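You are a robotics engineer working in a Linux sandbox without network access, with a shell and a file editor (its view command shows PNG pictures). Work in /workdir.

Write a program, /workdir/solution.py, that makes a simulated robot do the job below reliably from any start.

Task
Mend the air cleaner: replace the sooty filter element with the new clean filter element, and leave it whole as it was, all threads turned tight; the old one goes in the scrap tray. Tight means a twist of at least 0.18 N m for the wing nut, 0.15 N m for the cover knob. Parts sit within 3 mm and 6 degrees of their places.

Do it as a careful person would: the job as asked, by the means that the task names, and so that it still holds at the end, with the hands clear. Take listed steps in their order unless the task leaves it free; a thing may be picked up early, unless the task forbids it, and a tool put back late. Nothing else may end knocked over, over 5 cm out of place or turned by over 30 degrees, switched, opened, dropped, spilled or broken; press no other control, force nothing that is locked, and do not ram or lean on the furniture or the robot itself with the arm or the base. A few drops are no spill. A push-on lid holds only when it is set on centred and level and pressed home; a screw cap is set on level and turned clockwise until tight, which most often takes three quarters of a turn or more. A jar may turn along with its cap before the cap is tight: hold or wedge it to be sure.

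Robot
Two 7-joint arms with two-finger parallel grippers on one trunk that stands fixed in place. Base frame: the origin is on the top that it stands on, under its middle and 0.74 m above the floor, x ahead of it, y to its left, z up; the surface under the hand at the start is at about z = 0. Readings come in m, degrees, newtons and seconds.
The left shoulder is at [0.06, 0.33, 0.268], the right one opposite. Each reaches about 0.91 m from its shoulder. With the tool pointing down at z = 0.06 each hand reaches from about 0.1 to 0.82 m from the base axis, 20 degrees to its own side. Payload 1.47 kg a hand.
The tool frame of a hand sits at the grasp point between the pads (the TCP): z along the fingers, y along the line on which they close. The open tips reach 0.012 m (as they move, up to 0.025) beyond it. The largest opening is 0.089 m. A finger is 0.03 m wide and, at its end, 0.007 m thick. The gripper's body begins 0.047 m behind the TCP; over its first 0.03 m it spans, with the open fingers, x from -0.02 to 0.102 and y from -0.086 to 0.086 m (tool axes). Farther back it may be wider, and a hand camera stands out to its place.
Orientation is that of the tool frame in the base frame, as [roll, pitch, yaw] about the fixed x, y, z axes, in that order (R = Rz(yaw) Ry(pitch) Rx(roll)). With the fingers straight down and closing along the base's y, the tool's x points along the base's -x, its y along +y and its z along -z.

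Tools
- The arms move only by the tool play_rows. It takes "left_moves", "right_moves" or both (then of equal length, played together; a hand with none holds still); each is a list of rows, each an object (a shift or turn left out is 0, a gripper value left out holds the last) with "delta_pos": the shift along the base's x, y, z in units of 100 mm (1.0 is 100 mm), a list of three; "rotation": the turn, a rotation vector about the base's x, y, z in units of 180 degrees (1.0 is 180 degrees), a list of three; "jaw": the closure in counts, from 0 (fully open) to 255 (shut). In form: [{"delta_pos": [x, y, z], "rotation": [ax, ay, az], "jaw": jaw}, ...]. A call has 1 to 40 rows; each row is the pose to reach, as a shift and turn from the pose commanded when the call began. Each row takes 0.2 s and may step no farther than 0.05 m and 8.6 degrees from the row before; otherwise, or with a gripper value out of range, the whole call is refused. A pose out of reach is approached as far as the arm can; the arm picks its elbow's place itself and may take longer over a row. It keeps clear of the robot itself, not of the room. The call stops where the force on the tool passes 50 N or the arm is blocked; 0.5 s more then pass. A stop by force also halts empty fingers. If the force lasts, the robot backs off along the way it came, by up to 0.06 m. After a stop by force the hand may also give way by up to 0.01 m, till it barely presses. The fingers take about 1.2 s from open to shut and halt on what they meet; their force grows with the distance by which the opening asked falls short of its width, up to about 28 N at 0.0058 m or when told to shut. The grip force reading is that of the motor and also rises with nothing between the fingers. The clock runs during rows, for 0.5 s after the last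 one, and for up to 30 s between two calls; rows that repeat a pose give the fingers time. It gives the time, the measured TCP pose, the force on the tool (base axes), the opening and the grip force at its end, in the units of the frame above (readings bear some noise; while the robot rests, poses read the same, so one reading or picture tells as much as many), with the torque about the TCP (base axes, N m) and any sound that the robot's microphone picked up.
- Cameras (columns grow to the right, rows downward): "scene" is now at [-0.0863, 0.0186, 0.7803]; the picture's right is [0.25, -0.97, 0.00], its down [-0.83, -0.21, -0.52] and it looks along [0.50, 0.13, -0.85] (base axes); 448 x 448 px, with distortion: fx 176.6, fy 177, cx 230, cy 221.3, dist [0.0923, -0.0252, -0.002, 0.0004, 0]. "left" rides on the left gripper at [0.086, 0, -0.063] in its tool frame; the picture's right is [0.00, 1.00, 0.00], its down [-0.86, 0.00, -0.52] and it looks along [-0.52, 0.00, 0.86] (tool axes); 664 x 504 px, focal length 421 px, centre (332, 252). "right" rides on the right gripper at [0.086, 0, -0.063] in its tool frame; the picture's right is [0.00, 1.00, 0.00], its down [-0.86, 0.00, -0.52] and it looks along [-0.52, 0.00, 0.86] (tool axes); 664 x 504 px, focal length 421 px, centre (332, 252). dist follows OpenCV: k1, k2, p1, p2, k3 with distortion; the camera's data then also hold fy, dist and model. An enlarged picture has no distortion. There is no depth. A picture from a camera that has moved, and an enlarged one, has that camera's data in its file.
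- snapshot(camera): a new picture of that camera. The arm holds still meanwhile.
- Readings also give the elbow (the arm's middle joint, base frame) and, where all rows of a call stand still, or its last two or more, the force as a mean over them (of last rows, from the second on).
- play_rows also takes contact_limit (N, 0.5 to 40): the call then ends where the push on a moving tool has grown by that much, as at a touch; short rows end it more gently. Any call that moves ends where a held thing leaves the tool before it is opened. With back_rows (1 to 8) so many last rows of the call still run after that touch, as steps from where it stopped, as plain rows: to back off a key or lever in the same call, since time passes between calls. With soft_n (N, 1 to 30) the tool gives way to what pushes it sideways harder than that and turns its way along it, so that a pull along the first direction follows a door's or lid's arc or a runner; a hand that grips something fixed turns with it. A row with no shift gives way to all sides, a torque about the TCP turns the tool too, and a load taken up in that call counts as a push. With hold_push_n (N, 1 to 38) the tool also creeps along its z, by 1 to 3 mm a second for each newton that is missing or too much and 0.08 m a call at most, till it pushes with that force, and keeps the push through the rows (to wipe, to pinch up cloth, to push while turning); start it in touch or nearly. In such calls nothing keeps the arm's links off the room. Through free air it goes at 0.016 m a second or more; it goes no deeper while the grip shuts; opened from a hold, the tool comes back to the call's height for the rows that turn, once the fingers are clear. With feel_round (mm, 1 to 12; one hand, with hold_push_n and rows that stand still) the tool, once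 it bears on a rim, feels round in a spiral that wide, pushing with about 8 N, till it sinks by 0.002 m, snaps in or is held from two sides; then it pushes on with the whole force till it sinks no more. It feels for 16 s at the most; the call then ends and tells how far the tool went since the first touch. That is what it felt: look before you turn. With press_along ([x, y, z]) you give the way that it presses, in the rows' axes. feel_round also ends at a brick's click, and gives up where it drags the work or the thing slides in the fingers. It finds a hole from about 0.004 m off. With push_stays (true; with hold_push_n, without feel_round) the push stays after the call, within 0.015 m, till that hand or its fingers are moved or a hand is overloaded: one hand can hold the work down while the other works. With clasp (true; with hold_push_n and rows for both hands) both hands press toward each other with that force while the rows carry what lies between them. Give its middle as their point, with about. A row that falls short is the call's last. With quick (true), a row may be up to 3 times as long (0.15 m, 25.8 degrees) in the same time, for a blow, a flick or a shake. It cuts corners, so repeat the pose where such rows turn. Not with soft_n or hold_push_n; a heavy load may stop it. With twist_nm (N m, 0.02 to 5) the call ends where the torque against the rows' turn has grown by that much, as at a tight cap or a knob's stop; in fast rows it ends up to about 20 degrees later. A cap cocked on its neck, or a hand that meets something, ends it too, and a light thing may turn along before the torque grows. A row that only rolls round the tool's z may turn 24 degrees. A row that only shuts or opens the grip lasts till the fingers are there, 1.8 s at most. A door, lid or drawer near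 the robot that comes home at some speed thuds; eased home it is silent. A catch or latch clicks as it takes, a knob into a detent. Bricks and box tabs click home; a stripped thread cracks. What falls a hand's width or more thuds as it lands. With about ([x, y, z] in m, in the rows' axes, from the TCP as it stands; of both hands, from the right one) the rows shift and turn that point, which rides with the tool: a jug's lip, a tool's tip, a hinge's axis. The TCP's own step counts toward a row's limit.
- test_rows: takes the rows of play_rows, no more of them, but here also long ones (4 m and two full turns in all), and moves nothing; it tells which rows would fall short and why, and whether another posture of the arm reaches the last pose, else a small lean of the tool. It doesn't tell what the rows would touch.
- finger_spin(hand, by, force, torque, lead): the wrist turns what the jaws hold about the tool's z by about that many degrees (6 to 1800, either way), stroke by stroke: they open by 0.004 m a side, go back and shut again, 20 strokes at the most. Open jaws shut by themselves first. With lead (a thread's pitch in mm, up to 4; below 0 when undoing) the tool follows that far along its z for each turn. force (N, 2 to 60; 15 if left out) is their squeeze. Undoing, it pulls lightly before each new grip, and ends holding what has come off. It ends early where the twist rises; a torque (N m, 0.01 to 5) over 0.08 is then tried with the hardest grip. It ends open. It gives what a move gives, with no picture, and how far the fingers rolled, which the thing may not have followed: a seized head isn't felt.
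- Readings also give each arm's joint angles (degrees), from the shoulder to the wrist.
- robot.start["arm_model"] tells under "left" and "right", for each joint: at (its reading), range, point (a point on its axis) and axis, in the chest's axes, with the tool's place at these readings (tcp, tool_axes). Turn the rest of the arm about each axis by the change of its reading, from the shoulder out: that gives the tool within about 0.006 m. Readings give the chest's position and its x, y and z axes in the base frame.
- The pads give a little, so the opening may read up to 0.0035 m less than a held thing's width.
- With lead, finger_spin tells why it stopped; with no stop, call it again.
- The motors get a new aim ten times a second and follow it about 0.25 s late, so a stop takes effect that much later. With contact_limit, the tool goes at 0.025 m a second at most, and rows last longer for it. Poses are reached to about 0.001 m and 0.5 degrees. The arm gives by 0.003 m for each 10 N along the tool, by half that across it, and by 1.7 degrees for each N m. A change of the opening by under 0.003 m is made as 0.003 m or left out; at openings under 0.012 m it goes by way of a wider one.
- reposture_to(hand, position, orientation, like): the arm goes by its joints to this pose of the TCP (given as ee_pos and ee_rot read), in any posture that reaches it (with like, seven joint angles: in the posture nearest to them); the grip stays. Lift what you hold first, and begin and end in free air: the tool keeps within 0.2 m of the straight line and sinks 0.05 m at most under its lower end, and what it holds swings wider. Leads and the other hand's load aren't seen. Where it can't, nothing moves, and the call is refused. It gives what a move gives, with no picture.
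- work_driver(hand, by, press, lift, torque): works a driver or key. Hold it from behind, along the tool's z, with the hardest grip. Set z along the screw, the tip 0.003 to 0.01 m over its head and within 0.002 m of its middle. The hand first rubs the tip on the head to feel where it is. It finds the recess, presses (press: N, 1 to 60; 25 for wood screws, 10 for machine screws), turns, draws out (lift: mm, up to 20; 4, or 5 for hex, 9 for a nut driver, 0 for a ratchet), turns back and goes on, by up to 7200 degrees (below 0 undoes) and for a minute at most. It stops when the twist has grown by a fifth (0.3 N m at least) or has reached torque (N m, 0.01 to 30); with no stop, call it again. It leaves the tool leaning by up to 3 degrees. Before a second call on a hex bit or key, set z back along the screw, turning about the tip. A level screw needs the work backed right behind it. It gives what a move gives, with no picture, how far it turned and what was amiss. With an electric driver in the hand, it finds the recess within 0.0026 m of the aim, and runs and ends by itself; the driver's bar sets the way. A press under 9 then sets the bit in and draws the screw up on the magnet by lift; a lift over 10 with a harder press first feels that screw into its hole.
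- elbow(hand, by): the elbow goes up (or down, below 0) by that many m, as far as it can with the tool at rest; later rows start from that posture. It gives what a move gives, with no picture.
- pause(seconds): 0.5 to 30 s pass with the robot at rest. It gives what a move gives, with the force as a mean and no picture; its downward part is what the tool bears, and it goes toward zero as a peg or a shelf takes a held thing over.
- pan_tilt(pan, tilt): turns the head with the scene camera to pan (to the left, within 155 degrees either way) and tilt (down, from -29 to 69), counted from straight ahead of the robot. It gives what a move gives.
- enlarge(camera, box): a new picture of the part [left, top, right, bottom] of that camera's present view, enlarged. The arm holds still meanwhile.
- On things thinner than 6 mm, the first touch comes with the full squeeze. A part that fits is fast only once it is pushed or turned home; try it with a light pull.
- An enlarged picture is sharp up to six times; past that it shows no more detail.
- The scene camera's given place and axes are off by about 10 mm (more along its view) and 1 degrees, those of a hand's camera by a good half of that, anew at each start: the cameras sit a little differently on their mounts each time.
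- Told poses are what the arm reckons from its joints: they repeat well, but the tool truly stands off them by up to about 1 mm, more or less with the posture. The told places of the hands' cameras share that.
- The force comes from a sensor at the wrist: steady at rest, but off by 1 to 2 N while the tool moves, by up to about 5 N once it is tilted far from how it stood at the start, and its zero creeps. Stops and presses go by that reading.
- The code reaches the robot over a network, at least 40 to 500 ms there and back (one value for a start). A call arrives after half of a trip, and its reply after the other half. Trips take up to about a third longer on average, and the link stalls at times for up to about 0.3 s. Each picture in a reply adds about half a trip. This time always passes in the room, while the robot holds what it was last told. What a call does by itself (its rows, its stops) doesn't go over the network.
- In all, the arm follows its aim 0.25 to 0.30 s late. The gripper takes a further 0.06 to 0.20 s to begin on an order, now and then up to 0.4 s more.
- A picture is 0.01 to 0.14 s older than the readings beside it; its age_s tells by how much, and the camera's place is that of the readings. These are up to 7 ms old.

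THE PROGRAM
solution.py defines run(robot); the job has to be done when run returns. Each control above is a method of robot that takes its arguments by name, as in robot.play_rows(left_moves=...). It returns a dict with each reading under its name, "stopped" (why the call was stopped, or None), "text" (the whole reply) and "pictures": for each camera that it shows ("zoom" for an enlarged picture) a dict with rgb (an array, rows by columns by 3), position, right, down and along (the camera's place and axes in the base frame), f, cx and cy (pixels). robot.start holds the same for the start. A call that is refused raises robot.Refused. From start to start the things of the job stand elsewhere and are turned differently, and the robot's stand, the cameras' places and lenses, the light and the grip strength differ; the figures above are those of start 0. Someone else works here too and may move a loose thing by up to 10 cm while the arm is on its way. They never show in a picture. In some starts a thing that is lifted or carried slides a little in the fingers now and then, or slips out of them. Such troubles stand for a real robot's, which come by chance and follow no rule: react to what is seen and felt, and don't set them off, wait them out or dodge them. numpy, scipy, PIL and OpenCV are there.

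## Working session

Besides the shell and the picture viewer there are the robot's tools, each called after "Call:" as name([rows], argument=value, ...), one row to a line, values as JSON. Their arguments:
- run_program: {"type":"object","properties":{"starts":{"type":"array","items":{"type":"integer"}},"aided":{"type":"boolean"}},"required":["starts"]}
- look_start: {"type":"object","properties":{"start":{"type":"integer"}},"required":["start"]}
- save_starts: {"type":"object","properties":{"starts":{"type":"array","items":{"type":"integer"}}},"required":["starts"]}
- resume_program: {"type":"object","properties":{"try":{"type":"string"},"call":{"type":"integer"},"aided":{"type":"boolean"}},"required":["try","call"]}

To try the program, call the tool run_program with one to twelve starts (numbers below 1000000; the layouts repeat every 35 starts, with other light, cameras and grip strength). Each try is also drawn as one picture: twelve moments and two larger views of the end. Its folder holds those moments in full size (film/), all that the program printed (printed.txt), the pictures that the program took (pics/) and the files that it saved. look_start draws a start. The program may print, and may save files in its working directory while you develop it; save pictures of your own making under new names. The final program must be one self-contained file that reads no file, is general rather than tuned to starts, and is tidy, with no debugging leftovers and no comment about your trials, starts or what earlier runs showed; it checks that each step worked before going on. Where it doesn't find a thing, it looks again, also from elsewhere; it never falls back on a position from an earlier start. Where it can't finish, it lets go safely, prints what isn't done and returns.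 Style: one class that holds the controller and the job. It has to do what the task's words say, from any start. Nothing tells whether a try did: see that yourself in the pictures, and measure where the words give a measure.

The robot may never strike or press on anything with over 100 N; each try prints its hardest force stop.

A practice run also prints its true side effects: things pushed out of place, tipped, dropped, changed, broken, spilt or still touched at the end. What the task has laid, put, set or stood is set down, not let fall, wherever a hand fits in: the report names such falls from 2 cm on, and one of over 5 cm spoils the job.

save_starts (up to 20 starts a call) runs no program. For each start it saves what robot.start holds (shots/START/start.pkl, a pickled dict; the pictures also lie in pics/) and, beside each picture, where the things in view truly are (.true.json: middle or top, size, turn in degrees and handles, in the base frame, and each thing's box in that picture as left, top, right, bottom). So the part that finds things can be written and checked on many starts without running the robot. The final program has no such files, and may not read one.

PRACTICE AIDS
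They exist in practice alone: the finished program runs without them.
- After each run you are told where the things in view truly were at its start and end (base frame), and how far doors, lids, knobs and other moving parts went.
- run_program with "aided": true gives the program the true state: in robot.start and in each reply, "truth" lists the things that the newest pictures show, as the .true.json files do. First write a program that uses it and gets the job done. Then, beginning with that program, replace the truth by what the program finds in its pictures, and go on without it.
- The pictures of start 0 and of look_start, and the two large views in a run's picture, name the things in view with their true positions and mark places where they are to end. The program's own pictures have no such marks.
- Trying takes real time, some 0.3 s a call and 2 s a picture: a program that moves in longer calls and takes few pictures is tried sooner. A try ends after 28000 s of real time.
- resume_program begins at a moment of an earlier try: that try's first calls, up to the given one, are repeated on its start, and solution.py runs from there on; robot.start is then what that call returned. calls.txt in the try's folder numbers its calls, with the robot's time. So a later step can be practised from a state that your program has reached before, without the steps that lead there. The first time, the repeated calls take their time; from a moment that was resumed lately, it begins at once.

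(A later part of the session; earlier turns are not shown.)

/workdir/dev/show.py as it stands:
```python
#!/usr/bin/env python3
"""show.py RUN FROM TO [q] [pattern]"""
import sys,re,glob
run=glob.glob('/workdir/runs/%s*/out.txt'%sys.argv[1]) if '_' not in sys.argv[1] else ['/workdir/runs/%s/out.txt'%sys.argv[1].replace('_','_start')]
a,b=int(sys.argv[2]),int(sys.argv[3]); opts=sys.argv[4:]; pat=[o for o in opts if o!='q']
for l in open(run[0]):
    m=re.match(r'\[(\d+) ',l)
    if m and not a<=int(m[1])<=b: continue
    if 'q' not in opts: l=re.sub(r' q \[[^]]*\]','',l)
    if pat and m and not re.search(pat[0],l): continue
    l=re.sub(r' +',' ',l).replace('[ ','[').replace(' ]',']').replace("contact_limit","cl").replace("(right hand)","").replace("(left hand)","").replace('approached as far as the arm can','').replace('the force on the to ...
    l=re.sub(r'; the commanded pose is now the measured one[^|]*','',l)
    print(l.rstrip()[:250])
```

```bash
cd /workdir; for s in 7 9 10 22; do echo == $s; grep -h "LINE UP.*plate\|SET DOWN plate\|FLIPPED plate\|FOUND plate" runs/039_start$s/out.txt | sed -n '/FLIPPED/,$p' | sed 's/(array(//; s/  */ /g' | cut -c1-170; done; python3 dev/show.py 039_22 325 345 | cut -c1-250
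```

```text
== 7
[553 1052 1997] FLIPPED plate 179.99999914622634
[559 1070 2017] LINE UP right plate [ 0.375, -0.64 , 0.027, -32.269, 30. , 0. ]), 'span 0.0520 price 19.2 after 90')
[569 1097 2093] SET DOWN plate tilt 90 [ 0.343 -0.613 0.06 136.497 -60.184 -1.299]
[596 1145 2190] FOUND plate [ 0.262 -0.523 0.013 -3.535 0. -179.148]
[602 1162 2212] LINE UP right plate [ 0.267, -0.524, 0.027, -3.258, 14.998, 0.882]), 'span 0.0520 price 22.1 after 108')
[613 1193 2299] SET DOWN plate tilt 108 [ 0.318 -0.611 0.057 43.897 -57.146 0.926]
[641 1242 2398] FOUND plate [ 0.364 -0.565 0.014 42.53 0. 180. ]
[647 1261 2415] LINE UP right plate [ 0.353, -0.575, 0.027, 42.297, -45. , -0. ]), 'span 0.0520 price 18.7 after 84')
[658 1290 2474] SET DOWN plate tilt 84 [ 0.283 -0.577 0.063 45.421 51.785 0.33 ]
[679 1322 2531] FOUND plate [ 0.307 -0.556 0. 43.981 0. 0. ]
== 9
[513 1052 2018] FLIPPED plate 179.53392927513937
[519 1072 2038] LINE UP left plate [ 0.073, 0.571, 0.027, 71.687, 29.999, 0.538]), 'span 0.0520 price 19.2 after 90')
[529 1098 2119] SET DOWN plate tilt 90 [ 0.008 0.62 0.06 179.996 -59.805 0.003]
[551 1143 2226] FOUND plate [ -0.089 0.614 0.014 30.969 0. 179.426]
[557 1163 2251] LINE UP left plate [ -0.098, 0.609, 0.027, -148.297, 29.998, 0.663]), 'span 0.0520 price 19.2 after 90')
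[566 1188 2312] SET DOWN plate tilt 90 [ 0.068 0.6 0.06 -179.79 -60.177 -0.182]
[588 1231 2407] FOUND plate [ -0.013 0.58 0.013 48.708 0. 180. ]
[594 1252 2426] LINE UP left plate [-0.006, 0.588, 0.027, 48.846, 30. , -0. ]), 'span 0.0520 price 19.2 after 90')
[605 1278 2486] SET DOWN plate tilt 90 [ -0.117 0.55 0.06 -0.169 -59.845 0.146]
[627 1321 2552] FOUND plate [ -0.018 0.53 0.014 44.798 0. -179.893]
[633 1338 2568] LINE UP left plate [-0.01 , 0.537, 0.028, 44.746, 30. , 0.123]), 'span 0.0520 price 19.2 after 90')
[644 1374 2651] SET DOWN plate tilt 90 [ 0.233 0.232 0.061 -135.304 -60.001 0.264]
[666 1418 2722] FOUND plate [ 0.168 0.155 0.014 82.773 0. 180. ]
[700 1494 2793] LINE UP right plate [ 0.17 , 0.164, 0.027, -97.327, -30. , 0. ]), 'span 0.0520 price 20.4 after 96')
[718 1541 2876] SET DOWN plate tilt 96 [ -0.2 -0.225 0.058 -69.027 42.646 42.981]
[746 1592 2958] FOUND plate [ -0.205 -0.17 0.013 152.322 0. 180. ]
[753 1614 2978] LINE UP right plate [ -0.201, -0.173, 0.027, 152.371, -15. , -0. ]), 'span 0.0520 price 22.1 after 108')
[763 1642 3025] SET DOWN plate tilt 108 [-0.181 -0.223 0.049 11.309 34.063 54.965]
[779 1691 3103] SET DOWN plate tilt 108 [ -0.207 -0.334 0.049 146.46 34.36 55.049]
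[801 1731 3158] FOUND plate [ -0.191 -0.386 0.013 147.687 0. 180. ]
[807 1748 3175] LINE UP right plate [ -0.199, -0.381, 0.027, 147.786, 30. , 0. ]), 'span 0.0520 price 19.2 after 90')
[820 1775 3232] SET DOWN plate tilt 90 [ 0.233 0.207 0.06 135.342 -60.121 -0.296]
[847 1828 3310] FOUND plate [ 0.156 0.265 0.013 -12.522 0. -179.038]
[859 1860 3343] LINE UP left plate [ 0.165, 0.263, 0.028, -12.01 , 29.995, 1.111]), 'span 0.0520 price 19.3 after 90')
[871 1896 3409] SET DOWN plate tilt 90 [ 0.14 0.608 0.058 -90. -60. 0. ]
[890 1932 3453] FOUND plate [ 0.142 0.605 0. 86.601 0. 0. ]
== 10
[289 558 1032] FLIPPED plate 179.77418604524385
[295 576 1053] LINE UP right plate [ 0.087, -0.571, 0.028, -105.989, 30. , 0.261]), 'span 0.0520 price 19.2 after 90')
[322 623 1183] FOUND plate [ 0.131 -0.598 0.014 68.063 0. 180. ]
[328 638 1197] LINE UP right plate [ 0.127, -0.607, 0.028, -111.85 , 30. , 0. ]), 'span 0.0520 price 19.2 after 90')
[337 663 1305] SET DOWN plate tilt 90 [ 0.057 -0.6 0.06 179.899 -60.331 0.087]
[359 707 1395] FOUND plate [ -0.041 -0.622 0.014 -142.312 0. -179.608]
[365 726 1416] LINE UP right plate [ -0.033, -0.616, 0.027, -142.491, -29.999, 0.453]), 'span 0.0520 price 20.4 after 96')
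[376 757 1535] SET DOWN plate tilt 96 [ 0.115 -0.609 0.058 20.567 42.915 42.705]
[399 808 1638] FOUND plate [ 0.06 -0.624 0.014 40.92 0. 180. ]
[404 827 1656] LINE UP right plate [ 0.07 , -0.615, 0.027, -139.042, -45. , -0. ]), 'span 0.0520 price 18.7 after 84')
[418 870 1770] SET DOWN plate tilt 84 [ 0.392 0.119 0.064 -146.554 47.826 24.743]
[436 904 1828] FOUND plate [0.364 0.105 0. 2.341 0. 0. ]
== 22
/workdir/runs/039_start22
[325 728 1357] play r 1 [0.3996 0.1804 0.1707 -179.9] w 0.0151 27.4 F [1.6 2.1 -4.3] Tz 0.03 hardest press of base, trunk or arm so far: 48 N
[326 730 1358] play r 1 [0.3996 0.1804 0.1707 -179.9] w 0.0151 28.2 F [-0.4 0.3 0.] Tz 0.03 hardest press of base, trunk or arm so far: 48 N
[327 734 1363] play r 11 [0.4002 0.1802 0.1702 -0.1] w 0.0151 27.7 F [-0.1 0.3 0.] Tz -0.01 hardest press of base, trunk or arm so far: 48 N
[328 737 1366] play r 8 [0.3989 0.1803 0.171 -179.7] w 0.0147 28.3 F [-5.2 -1.6 1.9] Tz -0.02 hardest press of base, trunk or arm so far: 48 N
[329 738 1368] play r 1 [0.3989 0.1803 0.171 -179.7] w 0.0147 27.6 F [-3.4 0. -2.9] Tz -0.01 hardest press of base, trunk or arm so far: 48 N
[330 739 1369] play r 1 [0.3989 0.1803 0.171 -179.7] w 0.0147 28.3 F [-5.1 -1.6 1.9] Tz -0.01 hardest press of base, trunk or arm so far: 48 N
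[331 744 1373] play r 11 [0.3999 0.1801 0.1706 0.1] w 0.0151 28.0 F [0. 1.3 -0.2] Tz 0.02 hardest press of base, trunk or arm so far: 48 N
[332 746 1376] play r 8 [0.3996 0.1803 0.1709 -179.8] w 0.0151 27.8 F [-0.6 0.3 0.5] Tz 0.0 hardest press of base, trunk or arm so far: 48 N
[333 748 1378] play r 1 [0.3995 0.1802 0.1741 -179.9] w 0.0151 27.7 F [-0.4 0. -0.2] Tz -0.01 hardest press of base, trunk or arm so far: 48 N
[334 749 1380] play r 3 {'cl': 4} [0.3998 0.1803 0.179 180.] w 0.0151 27.7 F [-0.4 0.2 -0.3] Tz 0.0 hardest press of base, trunk or arm so far: 48 N
[335 751 1383] play r 7 [0.4001 0.1805 0.2399 -179.9] w 0.0151 27.6 F [-0.4 0.1 -0.4] Tz 0.0 hardest press of base, trunk or arm so far: 48 N
[335 751 1383] TAKE right nut True
[336 754 1388] play r 8 [0.5507 -0.0998 0.2393 134.9] w 0.0151 28.1 F [-0.5 -0.2 -0.1] Tz 0.0 hardest press of base, trunk or arm so far: 48 N
[337 755 1390] play r 1 [0.5505 -0.1002 0.2374 135.] w 0.0151 28.3 F [-0.5 0. -0.3] Tz 0.01 hardest press of base, trunk or arm so far: 48 N
[337 755 1390] approach right 48 -> 3 6.9s
[339 757 1393] look 39 right [0.5506 -0.1002 0.2376 135. 0. -0.1]
[339 757 1395] measure nut shift [0.5 1.3 0.9 0. -2. 0.] merit 0.24 err [-2.1 0.7 0.5 19.] 2.5s
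[339 757 1404] measure nut shift [0.2 0.2 -0.2 -18.2 0.1 0.] merit 0.65 err [-0.7 0.8 -0.6 0.8] 8.3s
[339 757 1404] SET DOWN nut tilt 0 [0.55 -0.1 0.028 153.186 -0.105 -0.034]
[340 762 1410] play r 3 [0.55 -0.0996 0.2377 153.1] w 0.0151 27.7 F [-0.2 -0.1 -0.4] Tz -0.01 hardest press of base, trunk or arm so far: 48 N
[341 764 1413] play r 5 [0.5502 -0.1001 0.0624 153.] w 0.0151 28.0 F [-0.3 0. -0.2] Tz 0.0 hardest press of base, trunk or arm so far: 48 N
[342 767 1418] play r 8 {'cl': 4} [0.5505 -0.1001 0.0342 153.] w 0.0151 27.9 F [-0.6 0. -0.1] Tz -0.01 hardest press of base, trunk or arm so far: 48 N
[343 769 1421] play r 6 {'cl': 3} [0.5502 -0.1002 0.0276 153.] w 0.0151 27.9 F [-0.4 0.1 0.5] Tz -0.01 hardest press of base, trunk or arm so far: 48 N | stopped in row 6 : TOUCH; the commanded pose now lies on the row's line, as far along as the too
[344 770 1422] play r 1 [0.5502 -0.1002 0.0276 153.] w 0.05 0.1 F [-0.4 -0.2 -0.1] Tz 0.0 hardest press of base, trunk or arm so far: 48 N
[345 772 1424] play r 5 [0.5504 -0.1004 0.0874 153.] w 0.05 0.1 F [-0.5 -0.2 0.] Tz 0.0 hardest press of base, trunk or arm so far: 48 N
GAVE UP the plate is not to be found
Not finished: the plate is not to be found. Not put in place: old element, new element, sleeve, plate, nut, cover, knob.
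```

```bash
cd /workdir; ls; ls src dev; wc -l src/*.py; cat dev/build.sh
```

```text
dev
mont.py
pics
runs
shots
solution.py
src
src_v1
src_v2
src_v3
src_v4
src_v5
src_v6
src_v7
start0
tab.py
dev:
build.sh
cache
cam0.py
d_drop.py
d_flip.py
d_full.py
d_log.py
d_mem.py
d_survey.py
d_sv.py
d_t.py
d_x.py
diag.py
diag2.py
diag3.py
ed.py
eff.py
ev0.py
evi.py
evl.py
evs.py
fits.py
flips.py
held.pkl
held.py
insp.pkl
insp.py
kin0.py
lay.py
lib0.py
logs.py
logs2.py
mk.sh
mkres.py
mock.py
mockall.sh
ov.py
ov2.py
plan.py
sheet.py
show.py
shp.py
sol_v1.py
sum.sh
t1.py
t10.py
t11.py
t12.py
t13.py
t14.py
t15.py
t16.py
t17.py
t18.py
t19.py
t2.py
t20.py
t3.py
t30.py
t31.py
t32.py
t33.py
t34.py
t35.py
t36.py
t37.py
t38.py
t39.py
t4.py
t40.py
t41.py
t42.py
t43.py
t5.py
t6.py
t7.py
t8.py
t9.py
tab2.py
truth.pkl
truth0.pkl
views.py

src:
00_head.py
05_parts.py
10_init.py
20_motion.py
30_vision.py
35_edges.py
40_survey.py
50_fallen.py
60_taking.py
65_placing.py
70_fitting.py
80_job.py
90_run.py
    58 src/00_head.py
   157 src/05_parts.py
    31 src/10_init.py
   482 src/20_motion.py
   175 src/30_vision.py
   165 src/35_edges.py
   215 src/40_survey.py
   269 src/50_fallen.py
   205 src/60_taking.py
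   115 src/65_placing.py
   141 src/70_fitting.py
   111 src/80_job.py
     8 src/90_run.py
  2132 total
#!/bin/bash
cat /workdir/src/[0-8]*.py "$@" > /workdir/solution.py
```

```bash
cd /workdir; cat src/00_head.py src/05_parts.py src/10_init.py src/20_motion.py
```

```text
"""Mend the air cleaner: take it apart, swap the filter element and build it up again.

Lengths are in metres and angles in degrees, joint angles in radians. A "station" is a pose of a
hand: x, y, z, yaw, lean (about the line on which the jaws close) and roll; with neither lean nor
roll it points straight down.
"""
import contextlib
import itertools
import re
from collections import Counter, namedtuple

import cv2
import numpy as np
from scipy.optimize import least_squares
from scipy.spatial.transform import Rotation

SIDE = {"left": 1, "right": -1}
OPEN = 0.0888
SAFE_Z = 0.37
AMPLE = 0.025
SCANT = 0.002
BATCH = 2000
FLIP = np.diag([1.0, -1.0, -1.0, 1.0])
# A way to take a part: the tool's pose in the part's frame, the part's breadth there, the opening
# of the jaws, and how much it is disliked.
Grip = namedtuple("Grip", "pose span opening price")

# The right arm with its forearm folded down, as rows of balls: link, first and last centre as
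# seen from the shoulder, radius, count. The left arm is its mirror image.
ARM_BALLS = (
    (0, (0, 0, -0.19), (0, 0, -0.11), 0.063, 3),
    (0, (0, 0, -0.235), (0, 0, -0.235), 0.075, 1),
    (0, (-0.065, 0, -0.235), (-0.065, 0, -0.235), 0.04, 1),
    (1, (0, 0, -0.07), (0, -0.01, 0), 0.064, 3),
    (2, (0, 0.08, -0.005), (0, 0.08, 0.095), 0.061, 3),
    (2, (0, 0.035, 0.12), (0, 0, 0.16), 0.052, 2),
    (3, (0, 0, 0.22), (0.0525, 0, 0.293), 0.054, 3),
    (4, (0.0525, -0.07, 0.293), (0.125, -0.065, 0.205), 0.05, 3),
    (4, (0.13, -0.02, 0.19), (0.13, 0, 0.14), 0.048, 2),
    (5, (0.13, 0, 0.09), (0.13, -0.06, 0.015), 0.04, 3),
    (5, (0.13, -0.055, -0.0495), (0.13, -0.055, -0.0495), 0.044, 1),
    (6, (0.13, 0.005, -0.0495), (0.206, 0, -0.04), 0.046, 3),
    (6, (0.206, 0, -0.085), (0.206, 0, -0.125), 0.043, 2),
)
# The gripper's body and camera in the tool frame: centre and radius.
HAND_BALLS = (
    (0, 0.025, -0.075, 0.032), (0, -0.025, -0.075, 0.032), (0, 0.02, -0.12, 0.039),
    (0, -0.02, -0.12, 0.039), (0.094, 0, -0.08, 0.021), (0.06, 0, -0.11, 0.015),
    (-0.038, 0, -0.1, 0.025),
)
# The camera mast as rounded boxes: centre, half sizes, rounding, lean about y.
MAST = (
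    ((0, 0, 0.03), (0, 0, 0.03), 0.053, 0), ((-0.027, 0, 0.092), (0.09, 0.021, 0.003), 0.008, 0),
    ((-0.088, 0, 0.395), (0, 0, 0.31), 0.024, -14.7), ((-0.15, 0, 0.81), (0, 0, 0.02), 0.1, 0),
)
# The joint angles that are preferred, and the price per radian of straying from each.
WORKING = np.radians([0, -10, 0, 115, 0, 70, 0]), np.array([0, 0, 0.5, 0, 0.5, 0, 0.25])
RESTING = np.radians([-135, 14, 100, 85, 0, 100, 0]), np.array([6, 12, 0, 0, 0, 0, 0.25])

# What the things look like, each in a frame under its middle with x along its length.
#   size:    length, breadth and height
#   boxes:   rounded boxes that the arms keep clear of, where the size alone is too coarse
#   solids:  bodies lofted through level oval rings (height, half length, half breadth,
#            squareness); some have a hole, six lobes, ragged edges or a pose of their own
#   colours: ovals on which a colour is expected: colour, height, half length, half breadth,
#            squareness and optionally a shift along y
#   score:   how well the colours have to match
#   period:  the turn after which it looks the same
# and how the loose ones are handled.
#   seat:    height of its foot on the cleaner
#   grip:    height of the grasp point over its foot
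#   deeper:  how much lower that is when it is taken off the table
#   span:    its breadth between the jaws, which open to "opening" for it
#   soft:    whether the jaws have to stop short so as not to crush it
#   yaws:    the turns of the hand, against the part's own, with which it can be taken
#   slack:   how far off its middle it may be taken
#   play:    how far it can turn between the shut jaws
#   lies:    the rolls, besides upright and upside down, in which it can come to rest
#   twist:   the torque, in N m, to which its thread is tightened
ELEMENT = {
    "size": (0.1, 0.052, 0.048),
    "solids": ({"rings": ((0, 0.0497, 0.0262, 2.7), (0.004, 0.0497, 0.0262, 2.7))},
               {"rings": ((0.004, 0.042, 0.018, 2.7), (0.044, 0.042, 0.018, 2.7)), "ragged": True},
               {"rings": ((0.0439, 0.0437, 0.0202, 2.7), (0.0486, 0.0424, 0.0187, 2.7)),
                "hole": (0.0299, 0.0109, 2.7)}),
    "colours": (("dark", 0.047, 0.04, 0.016, 2.7), ("dark", 0.004, 0.045, 0.021, 2.7),
                ("around", 0.0, 0.06, 0.036, 2.7), ("around", 0.047, 0.054, 0.03, 2.7)),
    "score": 0.44, "period": 180, "lies": (99,),
    "seat": 0.078, "grip": 0.056, "span": 0.04, "opening": 0.058, "yaws": (0, 180), "slack": 0.031}
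WING = ((-0.0018, 0.0078, 0.0046, 3), (0.0018, 0.0078, 0.0046, 3))
PARTS = {
    "cleaner": {
        "size": (0.17, 0.11, 0.187),
        "boxes": (((0, 0, 0.003), (0.085, 0.055, 0.003), 0.0, 0),
                  ((0, 0, 0.04), (0.05, 0.025, 0.033), 0.015, 0),
                  ((0, 0, 0.12), (0, 0, 0.052), 0.006, 0)),
        "solids": ({"rings": ((0.0055, 0.0847, 0.0548, 60),)},
                   *({"rings": ((0.0092, 0.0042, 0.0042, 2),), "at": (x, y)}
                     for x in (0.0727, -0.0727) for y in (0.0428, -0.0428)),
                   {"rings": ((0.0764, 0.0639, 0.04, 2.7),)},
                   {"rings": ((0.0846, 0.0639, 0.04, 2.7),), "hole": (0.062, 0.0381, 2.7)},
                   {"rings": ((0.078, 0.0289, 0.0104, 2.7), (0.0847, 0.0265, 0.0082, 2.7))}),
        "colours": (("red", 0.09, 0.052, 0.028, 2.7), ("red", 0.125, 0.052, 0.028, 2.7),
                    ("red", 0.16, 0.022, 0.022, 2), ("base", 0.005, 0.077, 0.048, 9),
                    ("around", 0.0, 0.098, 0.068, 9)),
        "score": 0.3, "period": 180},
    "leaflet": {
        "size": (0.42, 0.193, 0.265),
        "boxes": (((0, -0.025, 0.132), (0.21, 0.001, 0.15), 0.015, -28),
                  ((0, 0, 0), (0.21, 0.097, 0.003), 0.005, 0),
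                  ((0, 0.02, 0.07), (0.13, 0.05, 0.07), 0.005, 0)),
        "solids": ({"rings": ((0, 0.21, 0.15, 60),), "at": (0, -0.025, 0.1325, 0, 0, 62)},),
        "colours": (("paper", 0.002, 0.195, 0.085, 9), ("paper", 0.09, 0.195, 0.001, 9, -0.048),
                    ("paper", 0.18, 0.195, 0.001, 9, 0.0), ("paper", 0.25, 0.195, 0.001, 9, 0.038),
                    ("around", 0.0, 0.235, 0.12, 9)),
        "score": 0.42, "period": 360},
    "next bench": {"size": (0.6, 0.2, 0.27)},
    "tray": {
        "size": (0.16, 0.12, 0.026),
        "boxes": (*(((x, 0, 0.013), (0.001, 0.06, 0.013), 0.0, 0) for x in (0.079, -0.079)),
                  *(((0, y, 0.013), (0.08, 0.001, 0.013), 0.0, 0) for y in (0.059, -0.059))),
        "solids": ({"rings": ((0.002, 0.08, 0.06, 60), (0.026, 0.08, 0.06, 60))},),
        "colours": (("pale", 0.004, 0.06, 0.04, 9), ("pale", 0.02, 0.068, 0.048, 9),
                    ("pale", 0.01, 0.03, 0.02, 2), ("around", 0.0, 0.093, 0.073, 9),
                    ("around", 0.026, 0.093, 0.073, 9)),
        "score": 0.55, "period": 180},
    "new element": ELEMENT,
    "old element": ELEMENT,
    "sleeve": {
        "size": (0.104, 0.056, 0.041),
        "solids": ({"rings": ((0, 0.052, 0.028, 2.7),), "hole": (0.0463, 0.0224, 2.7)},
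                   {"rings": ((0, 0.052, 0.028, 2.7), (0.041, 0.052, 0.028, 2.7)),
                    "hole": (0.0463, 0.0224, 2.7), "ragged": True},
                   {"rings": ((0.041, 0.052, 0.028, 2.7),), "hole": (0.0446, 0.0207, 2.7)}),
        "colours": (("green", 0.04, 0.048, 0.024, 2.7), ("green", 0.01, 0.048, 0.024, 2.7),
                    ("around", 0.0, 0.064, 0.04, 2.7), ("around", 0.04, 0.062, 0.038, 2.7)),
        "score": 0.45, "period": 180, "lies": (90,), "soft": True, "deeper": 0.013,
        "seat": 0.082, "grip": 0.049, "span": 0.056, "opening": 0.075, "yaws": (0, 180)},
    "plate": {
        "size": (0.1, 0.052, 0.013),
        "solids": ({"rings": ((0, 0.05, 0.026, 2.7),)},
                   {"rings": ((-0.0002, 0.004, 0.004, 2),)},
                   {"rings": ((0.0037, 0.05, 0.026, 2.7),)},
                   {"rings": ((0.0037, 0.012, 0.012, 2), (0.013, 0.012, 0.012, 2))}),
        "colours": (("pale", 0.004, 0.044, 0.021, 2.7), ("dark", 0.01, 0.008, 0.008, 2),
                    ("around", 0.0, 0.06, 0.036, 2.7)),
        "score": 0.45, "period": 180, "lies": (), "play": 20,
        "seat": 0.126, "grip": 0.0305, "span": 0.024, "opening": 0.04, "yaws": range(0, 360, 45)},
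    "nut": {
        "size": (0.04, 0.017, 0.02),
        "solids": ({"rings": ((0, 0.0083, 0.0083, 2), (0.0122, 0.007, 0.007, 2)),
                    "hole": (0.0042, 0.0042, 2)},
                   {"rings": WING, "at": (0.0132, 0, 0.0118, 0, -50, 90)},
                   {"rings": WING, "at": (-0.0132, 0, 0.0118, 180, -50, 90)}),
        "colours": (("steel", 0.012, 0.0056, 0.0056, 2), ("steel", 0.014, 0.016, 0.0005, 2),
                    ("around", 0.0, 0.028, 0.02, 2)),
        "score": 0.4, "period": 180, "lies": (96,), "twist": 0.27, "play": 25,
        "seat": 0.139, "grip": 0.028, "span": 0.016, "opening": 0.05, "yaws": (0, 180)},
    "cover": {
        "size": (0.12, 0.072, 0.089),
        "boxes": (((0, 0, 0.03), (0.042, 0.018, 0.015), 0.02, 0),
                  ((0, 0, 0.06), (0.012, 0.012, 0.016), 0.015, 0)),
        "solids": ({"rings": ((0, 0.0596, 0.0357, 2.7), (0.0532, 0.0596, 0.0357, 2.7),
                              (0.0663, 0.0271, 0.0271, 2), (0.086, 0.0262, 0.0262, 2),
                              (0.089, 0.0246, 0.0246, 2))},),
        "colours": (("red", 0.012, 0.052, 0.028, 2.7), ("red", 0.047, 0.052, 0.028, 2.7),
                    ("red", 0.082, 0.022, 0.022, 2), ("around", 0.0, 0.072, 0.048, 2.7)),
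        "score": 0.45, "period": 180, "lies": (90,), "play": 20,
        "seat": 0.078, "grip": 0.092, "span": 0.053, "opening": 0.075, "yaws": range(0, 360, 45)},
    "knob": {
        "size": (0.034, 0.031, 0.02),
        "solids": ({"rings": ((0, 0.008, 0.008, 2),), "hole": (0.003, 0.003, 2)},
                   {"rings": ((0.001, 0.008, 0.008, 2), (0.0077, 0.008, 0.008, 2)), "ragged": True},
                   {"rings": ((0.0077, 0.016, 0.016, 2), (0.0179, 0.016, 0.016, 2),
                              (0.0201, 0.0141, 0.0141, 2)), "lobes": 0.065},),
        "colours": (("dark", 0.018, 0.012, 0.012, 2), ("dark", 0.01, 0.012, 0.012, 2),
                    ("around", 0.014, 0.025, 0.025, 2)),
        "score": 0.45, "period": 60, "lies": (49, 90), "twist": 0.24,
        "seat": 0.167, "grip": 0.0275, "span": 0.0305, "opening": 0.046, "yaws": range(0, 360, 60)},
}
# Stations of the left hand for resting, standing by and surveying; the right hand's mirror them.
RESTS = ((0.34, 0.64, 0.46, 25), (0.34, 0.64, 0.46, 60))
STANDBY = ((0.38, 0.4, 0.46, 10), (0.45, 0.25, 0.46, -10), (0.3, 0.55, 0.46, 40),
           (0.2, 0.02, 0.44, -60), (0.18, 0.62, 0.44, 60))
OUTLOOKS = (((0.52, 0.14, 0.48, 10), (0.17, 0.0, 0.48, 90)),
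            ((0.25, 0.14, 0.48, 0), (0.05, 0.62, 0.46, 90)),
            ((0.4, 0.3, 0.48, 90), (0.35, 0.2, 0.48, -90)))
UPRIGHT = (0,)
LEANS = (0, 20, -20, 40, -40, 60, -60)
STEEPEST = 62
TOPPLED = 12
ALOFT = 0.05
# The lines along which the jaws may close on a fallen part: yaw and roll in the part's frame.
JAW_LINES = (*((yaw, 0) for yaw in range(0, 180, 30)), (0, 90))
UP = np.array([0, 0, 1, 0, 0, 0])
HALF_TURN = np.array([0, 0, 0, 180, 0, 0])
PADS = 0.018
RETREAT = 0.06
DETOUR = 7
# Ways to bring the old element down on the tray's floor: x, y, yaw and tilt.
IN_TRAY = (*((0, 0, yaw, tilt) for yaw in (0, 25, -25, 50, -50) for tilt in (0, 12, -12)),
           *((x, y, 0, 0) for x in (0.018, -0.018) for y in (0.016, -0.016)))
TRAY_FLOOR = 0.004
WORK_AREA = (-0.5, -0.8, 0.8, 0.8)
CELL = 0.01
STUD_TOP = 0.175
CLEAR_Z = 0.212
OVER_STUD = 0.135
LEAD = 0.0008
AS_FOUND = ("old element", "sleeve", "plate", "nut", "cover", "knob")
AS_LEFT = ("new element", *AS_FOUND[1:])
SURE = 0.4
# How far the cleaner may be off before and after a camera has been calibrated.
COARSE = (0.025, 0.025, 0.014, 16, 1.5, 1.5)
FINE = (0.004, 0.004, 0.003, 1, 0.6, 0.6)


class AirCleanerJob:
    """Controller for both arms, and the job that it does with them."""

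    class Slipped(Exception):
        """A load has left the jaws."""

    def __init__(self, robot):
        self.robot = robot
        self.state = dict(robot.start)
        self.random = np.random.default_rng(0)
        self.aim = {hand: self.tool(hand) for hand in SIDE}
        self.arms = {}                      # kinematic model of each arm
        self.lenses = {}                    # where each camera is told to sit on its hand
        self.mounts = {}                    # how it truly sits, as seen from there
        self.sightings = {}                 # what each camera has seen of the cleaner
        self.wood = {}                      # the table's colour in each camera
        self.shapes = {}                    # edges and solids of the parts
        self.bare = None                    # map of the bare table
        self.brink = None                   # map of how easily a dropped part would leave it
        self.things = {}                    # poses of what stands on the table
        self.stack = {name: self.frame(z=PARTS[name]["seat"]) for name in AS_FOUND}
        self.loads = dict.fromkeys(SIDE)    # what each hand holds: name and pose in the tool frame
        self.spans = dict.fromkeys(SIDE)    # how broad that is between the jaws
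        self.grasps = {}                    # the turn of the hand with which a part came off
        self.rests = {}                     # the posture in which each arm last rested
        self.undone = ["old element", *AS_LEFT]
        for hand in SIDE:
            self.build_arm(hand)

    # ------------------------------------------------------------------ geometry

    @staticmethod
    def wrap(angle, period=360.0):
        return (angle + period / 2) % period - period / 2

    @staticmethod
    def frame(x=0.0, y=0.0, z=0.0, yaw=0.0, pitch=0.0, roll=0.0):
        pose = np.eye(4)
        pose[:3, :3] = Rotation.from_euler("xyz", [roll, pitch, yaw], degrees=True).as_matrix()
        pose[:3, 3] = x, y, z
        return pose

    @staticmethod
    def numbers_of(pose):
        """The x, y, z, yaw, pitch and roll of a pose."""
        return np.append(pose[:3, 3], Rotation.from_matrix(pose[:3, :3]).as_euler("ZYX", degrees=True))

    @staticmethod
    def apply(pose, points):
        return np.asarray(points) @ pose[:3, :3].T + pose[:3, 3]

    @staticmethod
    def yaw_of(pose):
        return float(np.degrees(np.arctan2(pose[1, 0], pose[0, 0])))

    def tool_frame(self, station):
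        return self.frame(*station) @ FLIP

    def station_at(self, tool):
        return self.numbers_of(tool @ FLIP)

    @staticmethod
    def plumb(x, y, z, yaw):
        """The station of a hand that points straight down."""
        return np.array([x, y, z, yaw, 0, 0])

    @staticmethod
    def tilt_of(pose):
        return float(np.degrees(np.arccos(np.clip(pose[2, 2], -1, 1))))
< truncated lines 287-452 >
..., [4, 5, 7], [0.08, 0.05, 0.01])
        gap = np.minimum(gap, lowest[:, moving & body].min(axis=1))
        gap = np.minimum(gap, self.ball_gaps(centres[:, far], radii[far],
                                             centres[:, near], radii[near]))
        others, other_radii, _ = self.balls_now(self.other(hand), other_posture)
        return np.minimum(gap, self.ball_gaps(flat, radii[moving], others.astype(np.float32),
                                              other_radii))

    @staticmethod
    def judge(gaps, leaving):
        """The least gap and the cost of each track. An arm may leave a place that is too narrow."""
        if leaving:
            fading = np.maximum(0, 1 - np.arange(len(gaps)) / 6)[:, None]
            gaps = gaps + fading * np.maximum(0, 3 * SCANT - gaps[0])
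        crowding = np.maximum(0, 1 - gaps / AMPLE) ** 2
        return gaps.min(axis=0), 10 * (crowding.mean(axis=0) + crowding.max(axis=0))

    def rehearse(self, hand, postures, paths, tool_balls, ignore=(), other_posture=None,
                 leaving=False):
        """Follow a batch of paths in thought: the last postures, least gaps and costs."""
        track, jerk = [postures], [np.zeros(len(postures))]
        for begin, end in zip(paths.transpose(1, 0, 2), paths.transpose(1, 0, 2)[1:]):
            count = int(np.ceil(np.abs((end - begin) / [0.035, 0.035, 0.04, 20, 9, 9]).max() - 1e-6))
            for share in np.arange(1, count + 1) / max(count, 1):
                for _ in range(2):
                    postures, error = self.step_towards(hand, postures,
                                                        begin + share * (end - begin))
                swing = np.abs(postures - track[-1])[:, :6].max(axis=1)
                jerk.append(np.maximum(swing / 0.55, error / 0.015))
                track.append(postures)
        gaps = self.clearance(hand, np.concatenate(track), tool_balls, ignore, other_posture)
        gaps = np.minimum(gaps.reshape(len(track), -1), 0.05 * (1 - np.array(jerk)))
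        gaps, costs = self.judge(gaps, leaving)
        return postures, gaps, costs + self.exposure(hand, paths)

    def exposure(self, hand, paths):
        """The price of carrying a load on these paths where, if it slipped, it would be lost."""
        if not self.loads[hand]:
            return 0.0
        risks = self.at(self.brink, np.linspace(paths[:, :-1], paths[:, 1:], 8)).mean(axis=0)
        return 15 * np.sum(risks * (0.04 + np.linalg.norm(np.diff(paths[..., :3], axis=1), axis=2)), axis=1)

    # ------------------------------------------------------------------ commands

    def call(self, control, **arguments):
        reply = getattr(self.robot, control)(**arguments)
        if "time" in reply:
            self.state.update(reply)
        if "left the tool" in (reply.get("stopped") or ""):
            self.check_load()
        return reply

    @staticmethod
    def other(hand):
        return "left" if hand == "right" else "right"

    def posture(self, hand):
        return np.radians(self.state[hand + "_joint angles"])

    def width(self, hand):
        return self.state[hand + "_width"]

    def force(self, hand):
        return np.array(self.state[hand + "_wrist_force"])

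    def tool(self, hand):
        roll, pitch, yaw = self.state[hand + "_ee_rot"]
        return self.frame(*self.state[hand + "_ee_pos"], yaw, pitch, roll)

    def station(self, hand):
        """The station that the hand was last sent to."""
        return self.station_at(self.aim[hand])

    def rows(self, hand, steps):
        """A row for each step, which is a station or an opening of the jaws, and the last pose."""
        origin = pose = self.aim[hand]
        rows, last = [], np.zeros(3)
        for step in steps:
            pose = pose if np.isscalar(step) else self.tool_frame(step)
            turn = Rotation.from_matrix(pose[:3, :3] @ origin[:3, :3].T).as_rotvec() / np.pi
            if np.linalg.norm(turn - last) > 1:
                turn *= 1 - 2 / np.linalg.norm(turn)
            last = turn
            rows.append({"delta_pos": (10 * (pose[:3, 3] - origin[:3, 3])).round(6).tolist(),
                         "rotation": turn.round(6).tolist()})
            if np.isscalar(step):
                rows[-1]["jaw"] = int(np.clip(round(255 * (1 - step / OPEN)), 0, 255))
        return {hand + "_moves": rows}, pose

    def play(self, hand, steps, **options):
        """Go through some steps; tell whether all of them were reached."""
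        for first in range(0, len(steps), 40):
            rows, pose = self.rows(hand, steps[first:first + 40])
            reply = self.call("play_rows", **rows, **options)
            if reply["stopped"] or "out of reach" in reply["text"]:
                self.aim[hand] = self.tool(hand)
                return False
            self.aim[hand] = pose
        return True

    def first_fault(self, hand, path):
        """The first leg of a path that the robot says it can't follow, or None."""
        legs = [self.line(begin, end, 0.3, 45) for begin, end in zip(path, path[1:])]
        rows, _ = self.rows(hand, [step for leg in legs for step in leg][:40])
        try:
            fault = re.search(r"fall short: row (\d+)", self.call("test_rows", **rows)["text"])
        except self.robot.Refused:
            return None
        return fault and int(np.searchsorted(np.cumsum([len(leg) for leg in legs]), int(fault[1])))

    @staticmethod
    def line(begin, end, step=0.04, turn=8.0):
        span = np.subtract(end, begin)
        angle = np.hypot(abs(span[3]) + abs(span[5]), span[4])
        count = int(np.ceil(max(np.linalg.norm(span[:3]) / step, angle / turn, 1)))
        return [begin + span * k / count for k in range(1, count + 1)]

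    def move(self, hand, station, step=0.04, **options):
        """Go straight to a station, turning the short way round."""
        here, goal = self.station(hand), np.array(station, float)
        goal[3] = here[3] + self.wrap(goal[3] - here[3])
        return self.play(hand, self.line(here, goal, step), **options)

    def move_to_height(self, hand, z, **options):
        goal = self.station(hand)
        goal[2] = z
        return self.move(hand, goal, **options)

    def set_jaws(self, hand, width):
        self.play(hand, [width])
        return self.width(hand)

    def reposture(self, hand, station, posture):
        x, y, z, yaw, lean, roll = map(float, station)
        try:
            reply = self.call("reposture_to", hand=hand, position=[x, y, z],
                              orientation=[self.wrap(roll + 180), lean, self.wrap(yaw)],
                              like=np.degrees(posture).tolist())
        except self.robot.Refused:
            return False
        self.aim[hand] = self.tool(hand) if reply["stopped"] else self.tool_frame(station)
        return not reply["stopped"]

    def swing(self, hand, station, posture, halvings=3):
        """Go to a station by the joints. A wide arc is halved, or the robot would take a detour."""
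        sweep = np.linspace(self.posture(hand), posture, 9)
        tools = self.tools(hand, sweep)
        arc = tools[:, :3, 3]
        bulge = np.linalg.norm(arc - np.linspace(arc[0], arc[-1], 9), axis=1).max()
        if halvings and (bulge > 0.17 or arc[:, 2].min() < arc[[0, -1], 2].min() - 0.04):
            return (self.swing(hand, self.station_at(tools[4]), sweep[4], halvings - 1)
                    and self.swing(hand, station, posture, halvings - 1))
        return self.reposture(hand, station, posture)

    # ------------------------------------------------------------------ planning

    def best_postures(self, hand, options, tool_balls, ignore=(), height=0.0, prices=0.0,
                      liking=WORKING, other_posture=None):
        """Postures from which the options can be done, best first: option, posture and cost."""
        tops = options[:, 0].copy()
        tops[:, 2] = np.maximum(tops[:, 2], height)
        postures, index = self.postures_at(hand, tops, max(24, 240 // len(options)))
        if not len(index):
            return []
        paths = np.concatenate([tops[:, None], options], axis=1)[index]
        _, gaps, costs = self.rehearse(hand, postures, paths, tool_balls, ignore, other_posture)
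        costs += np.abs(postures - liking[0]) @ liking[1] + (np.zeros(len(options)) + prices)[index]
        return [(index[k], postures[k], costs[k]) for k in np.argsort(costs) if gaps[k] > SCANT]

    def best_route(self, hand, options, prices, tool_balls, ignore, detours):
        """The best way by rows to one of the options: cost, gap, option and path, whose fifth
        station is the option's first. Each is tried straight, and then come random detours."""
        here = self.station(hand)
        tries = np.arange(4 * len(options) + detours)
        index, goals = tries % len(options), options[tries % len(options)]
        turns = self.wrap(goals[:, 0, 3] - here[3])
        turns -= np.copysign(360, turns) * (tries // len(options) % 2) * (np.abs(turns) > 60)
        goals[..., 3] += (here[3] + turns - goals[:, 0, 3])[:, None]
        paths = np.linspace(here, goals[:, 0], 3, axis=1)[:, [0, 0, 1, 2, 2]]
        paths[:, 1:4, 2] = paths[..., 2].max(axis=1, keepdims=True)
        paths[:, 1:4, 2] += 0.06 * (tries // len(options) // 2 % 2)[:, None]
        scale = self.random.uniform(size=(detours, 1, 1)) * [0.12, 0.12, 0.08, 50, 0, 0]
        paths[len(paths) - detours:, 1:4] += scale * self.random.normal(size=(detours, 3, 6))
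        paths[:, 1:4, 2] = np.maximum(paths[:, 1:4, 2], paths[:, [0, 4], 2].min(axis=1)[:, None])
        postures = np.tile(self.posture(hand), (len(paths), 1))
        postures, gaps, costs = self.rehearse(hand, postures, paths, tool_balls, leaving=True)
        _, end_gaps, end_costs = self.rehearse(hand, postures, goals, tool_balls, ignore)
        legs = np.diff(paths, axis=1)
        costs += np.maximum(np.linalg.norm(legs[..., :3], axis=2) / 0.2,
                            np.abs(legs[..., 3]) / 40).sum(axis=1) / 2
        costs += end_costs + prices[index] + 0.5 * np.abs(postures[:, [2, 4]]).sum(axis=1)
        gaps = np.minimum(gaps, end_gaps)
        best = np.argmin(costs + 1e3 * (gaps < SCANT))
        return costs[best], gaps[best], index[best], np.vstack([paths[best], goals[best, 1:]])

    def follow(self, hand, path):
        """Go along a route, coming to rest only at its first and last corner."""
        for legs in (path[:2], path[1:4], path[3:5]):
            steps = [step for begin, end in zip(legs, legs[1:]) for step in self.line(begin, end)]
            if np.ptp(legs, axis=0).max() > 1e-3 and not self.play(hand, steps):
                return False
        return True

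    def go_by_rows(self, hand, options, tool_balls):
        _, gap, _, path = self.best_route(hand, options, np.zeros(len(options)), tool_balls, (), 100)
        return gap > SCANT and self.follow(hand, path)

    def change_posture(self, hand, choices, options, tool_balls, height):
        """Go by the joints, above everything on the table, to one of the chosen postures."""
        here = self.station(hand)
        if here[2] < height - 0.01:
            tops = np.array([[self.plumb(here[0] + x, here[1] + y, height, here[3])]
                             for x, y in itertools.product((0, 0.09, -0.09), repeat=2)])
            if not self.go_by_rows(hand, tops, tool_balls):
                return False
        choices = choices[:80]
        start, goals = self.posture(hand), np.array([posture for _, posture, _ in choices])
        sweeps = np.linspace(start, goals, 25)
        gaps = self.clearance(hand, sweeps.reshape(-1, 7), tool_balls).reshape(sweeps.shape[:2])
        gaps, costs = self.judge(gaps, True)
        costs += [cost for _, _, cost in choices] + 0.5 * np.abs(goals - start).sum(axis=1)
        costs += 3 * (np.abs(goals[:, 1]) < 0.14)
        arcs = self.tools(hand, sweeps[::3].reshape(-1, 7))[:, :3, 3].reshape(-1, len(goals), 3)
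        costs += self.exposure(hand, arcs.transpose(1, 0, 2))
        for k in [k for k in np.argsort(costs) if gaps[k] > SCANT][:4]:
            goal = options[choices[k][0], 0].copy()
            goal[2] = max(goal[2], height)
            if self.swing(hand, goal, goals[k]):
                return True
            if np.abs(self.posture(hand) - start).max() > 0.05:
                break
        return False

    def approach(self, hand, options, width=None, ignore=(), prices=0.0):
        """Take the hand to the first station of one of the options, each a short path that it has
        to be able to follow from there. Returns the option's number, or None."""
        options = np.array(options, float)
        prices, load = np.zeros(len(options)) + prices, self.loads[hand]
        tool_balls = self.hand_balls(self.width(hand) if width is None else width, load)
        height = SAFE_Z + (max(0.0, load[1][2, 3] - 0.025) if load else 0.0)
        changes, blocked = 0, False
        for _ in range(7):
            for detours in (0, 300):
                cost, gap, k, path = self.best_route(hand, options, prices, tool_balls, ignore, detours)
                enough = 0.6 * AMPLE if np.ptp(path[:5, :3], axis=0).max() > 0.01 else 2 * SCANT
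                poor = blocked or gap < enough or prices[k] > prices.min() + 6
                poor = poor or not detours and np.any(self.exposure(hand, path[None, :5]) > 4)
                if not poor:
                    break
            if changes < 3 and (gap < SCANT or blocked or poor and not changes):
                choices = self.best_postures(hand, options, tool_balls, ignore, height, prices)
                if choices and (gap < SCANT or choices[0][2] + 7 * (not blocked) < cost):
                    changes, blocked = changes + 1, False
                    if not self.change_posture(hand, choices, options, tool_balls, height):
                        self.swing_to(hand, self.mirrored(hand, STANDBY))
                    continue
            if gap < SCANT:
                return None
            fault = self.first_fault(hand, path) if gap < AMPLE else None
            if fault is None and self.follow(hand, path):
                return k
            blocked = True
            prices[k] += 8 if fault is not None and fault > 3 else 2
        return None

    def swing_to(self, hand, stations, liking=WORKING):
        """Take a hand to one of some high stations, in a roomy posture."""
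        options = np.array(stations, float)[:, None]
        tool_balls = self.hand_balls(self.width(hand), self.loads[hand])
        choices = self.best_postures(hand, options, tool_balls, liking=liking)
        if choices and self.change_posture(hand, choices, options, tool_balls, SAFE_Z):
            return True
        if not self.go_by_rows(hand, options, tool_balls):
            return False
        if choices:
            self.change_posture(hand, choices, options, tool_balls, SAFE_Z)
        return True
```

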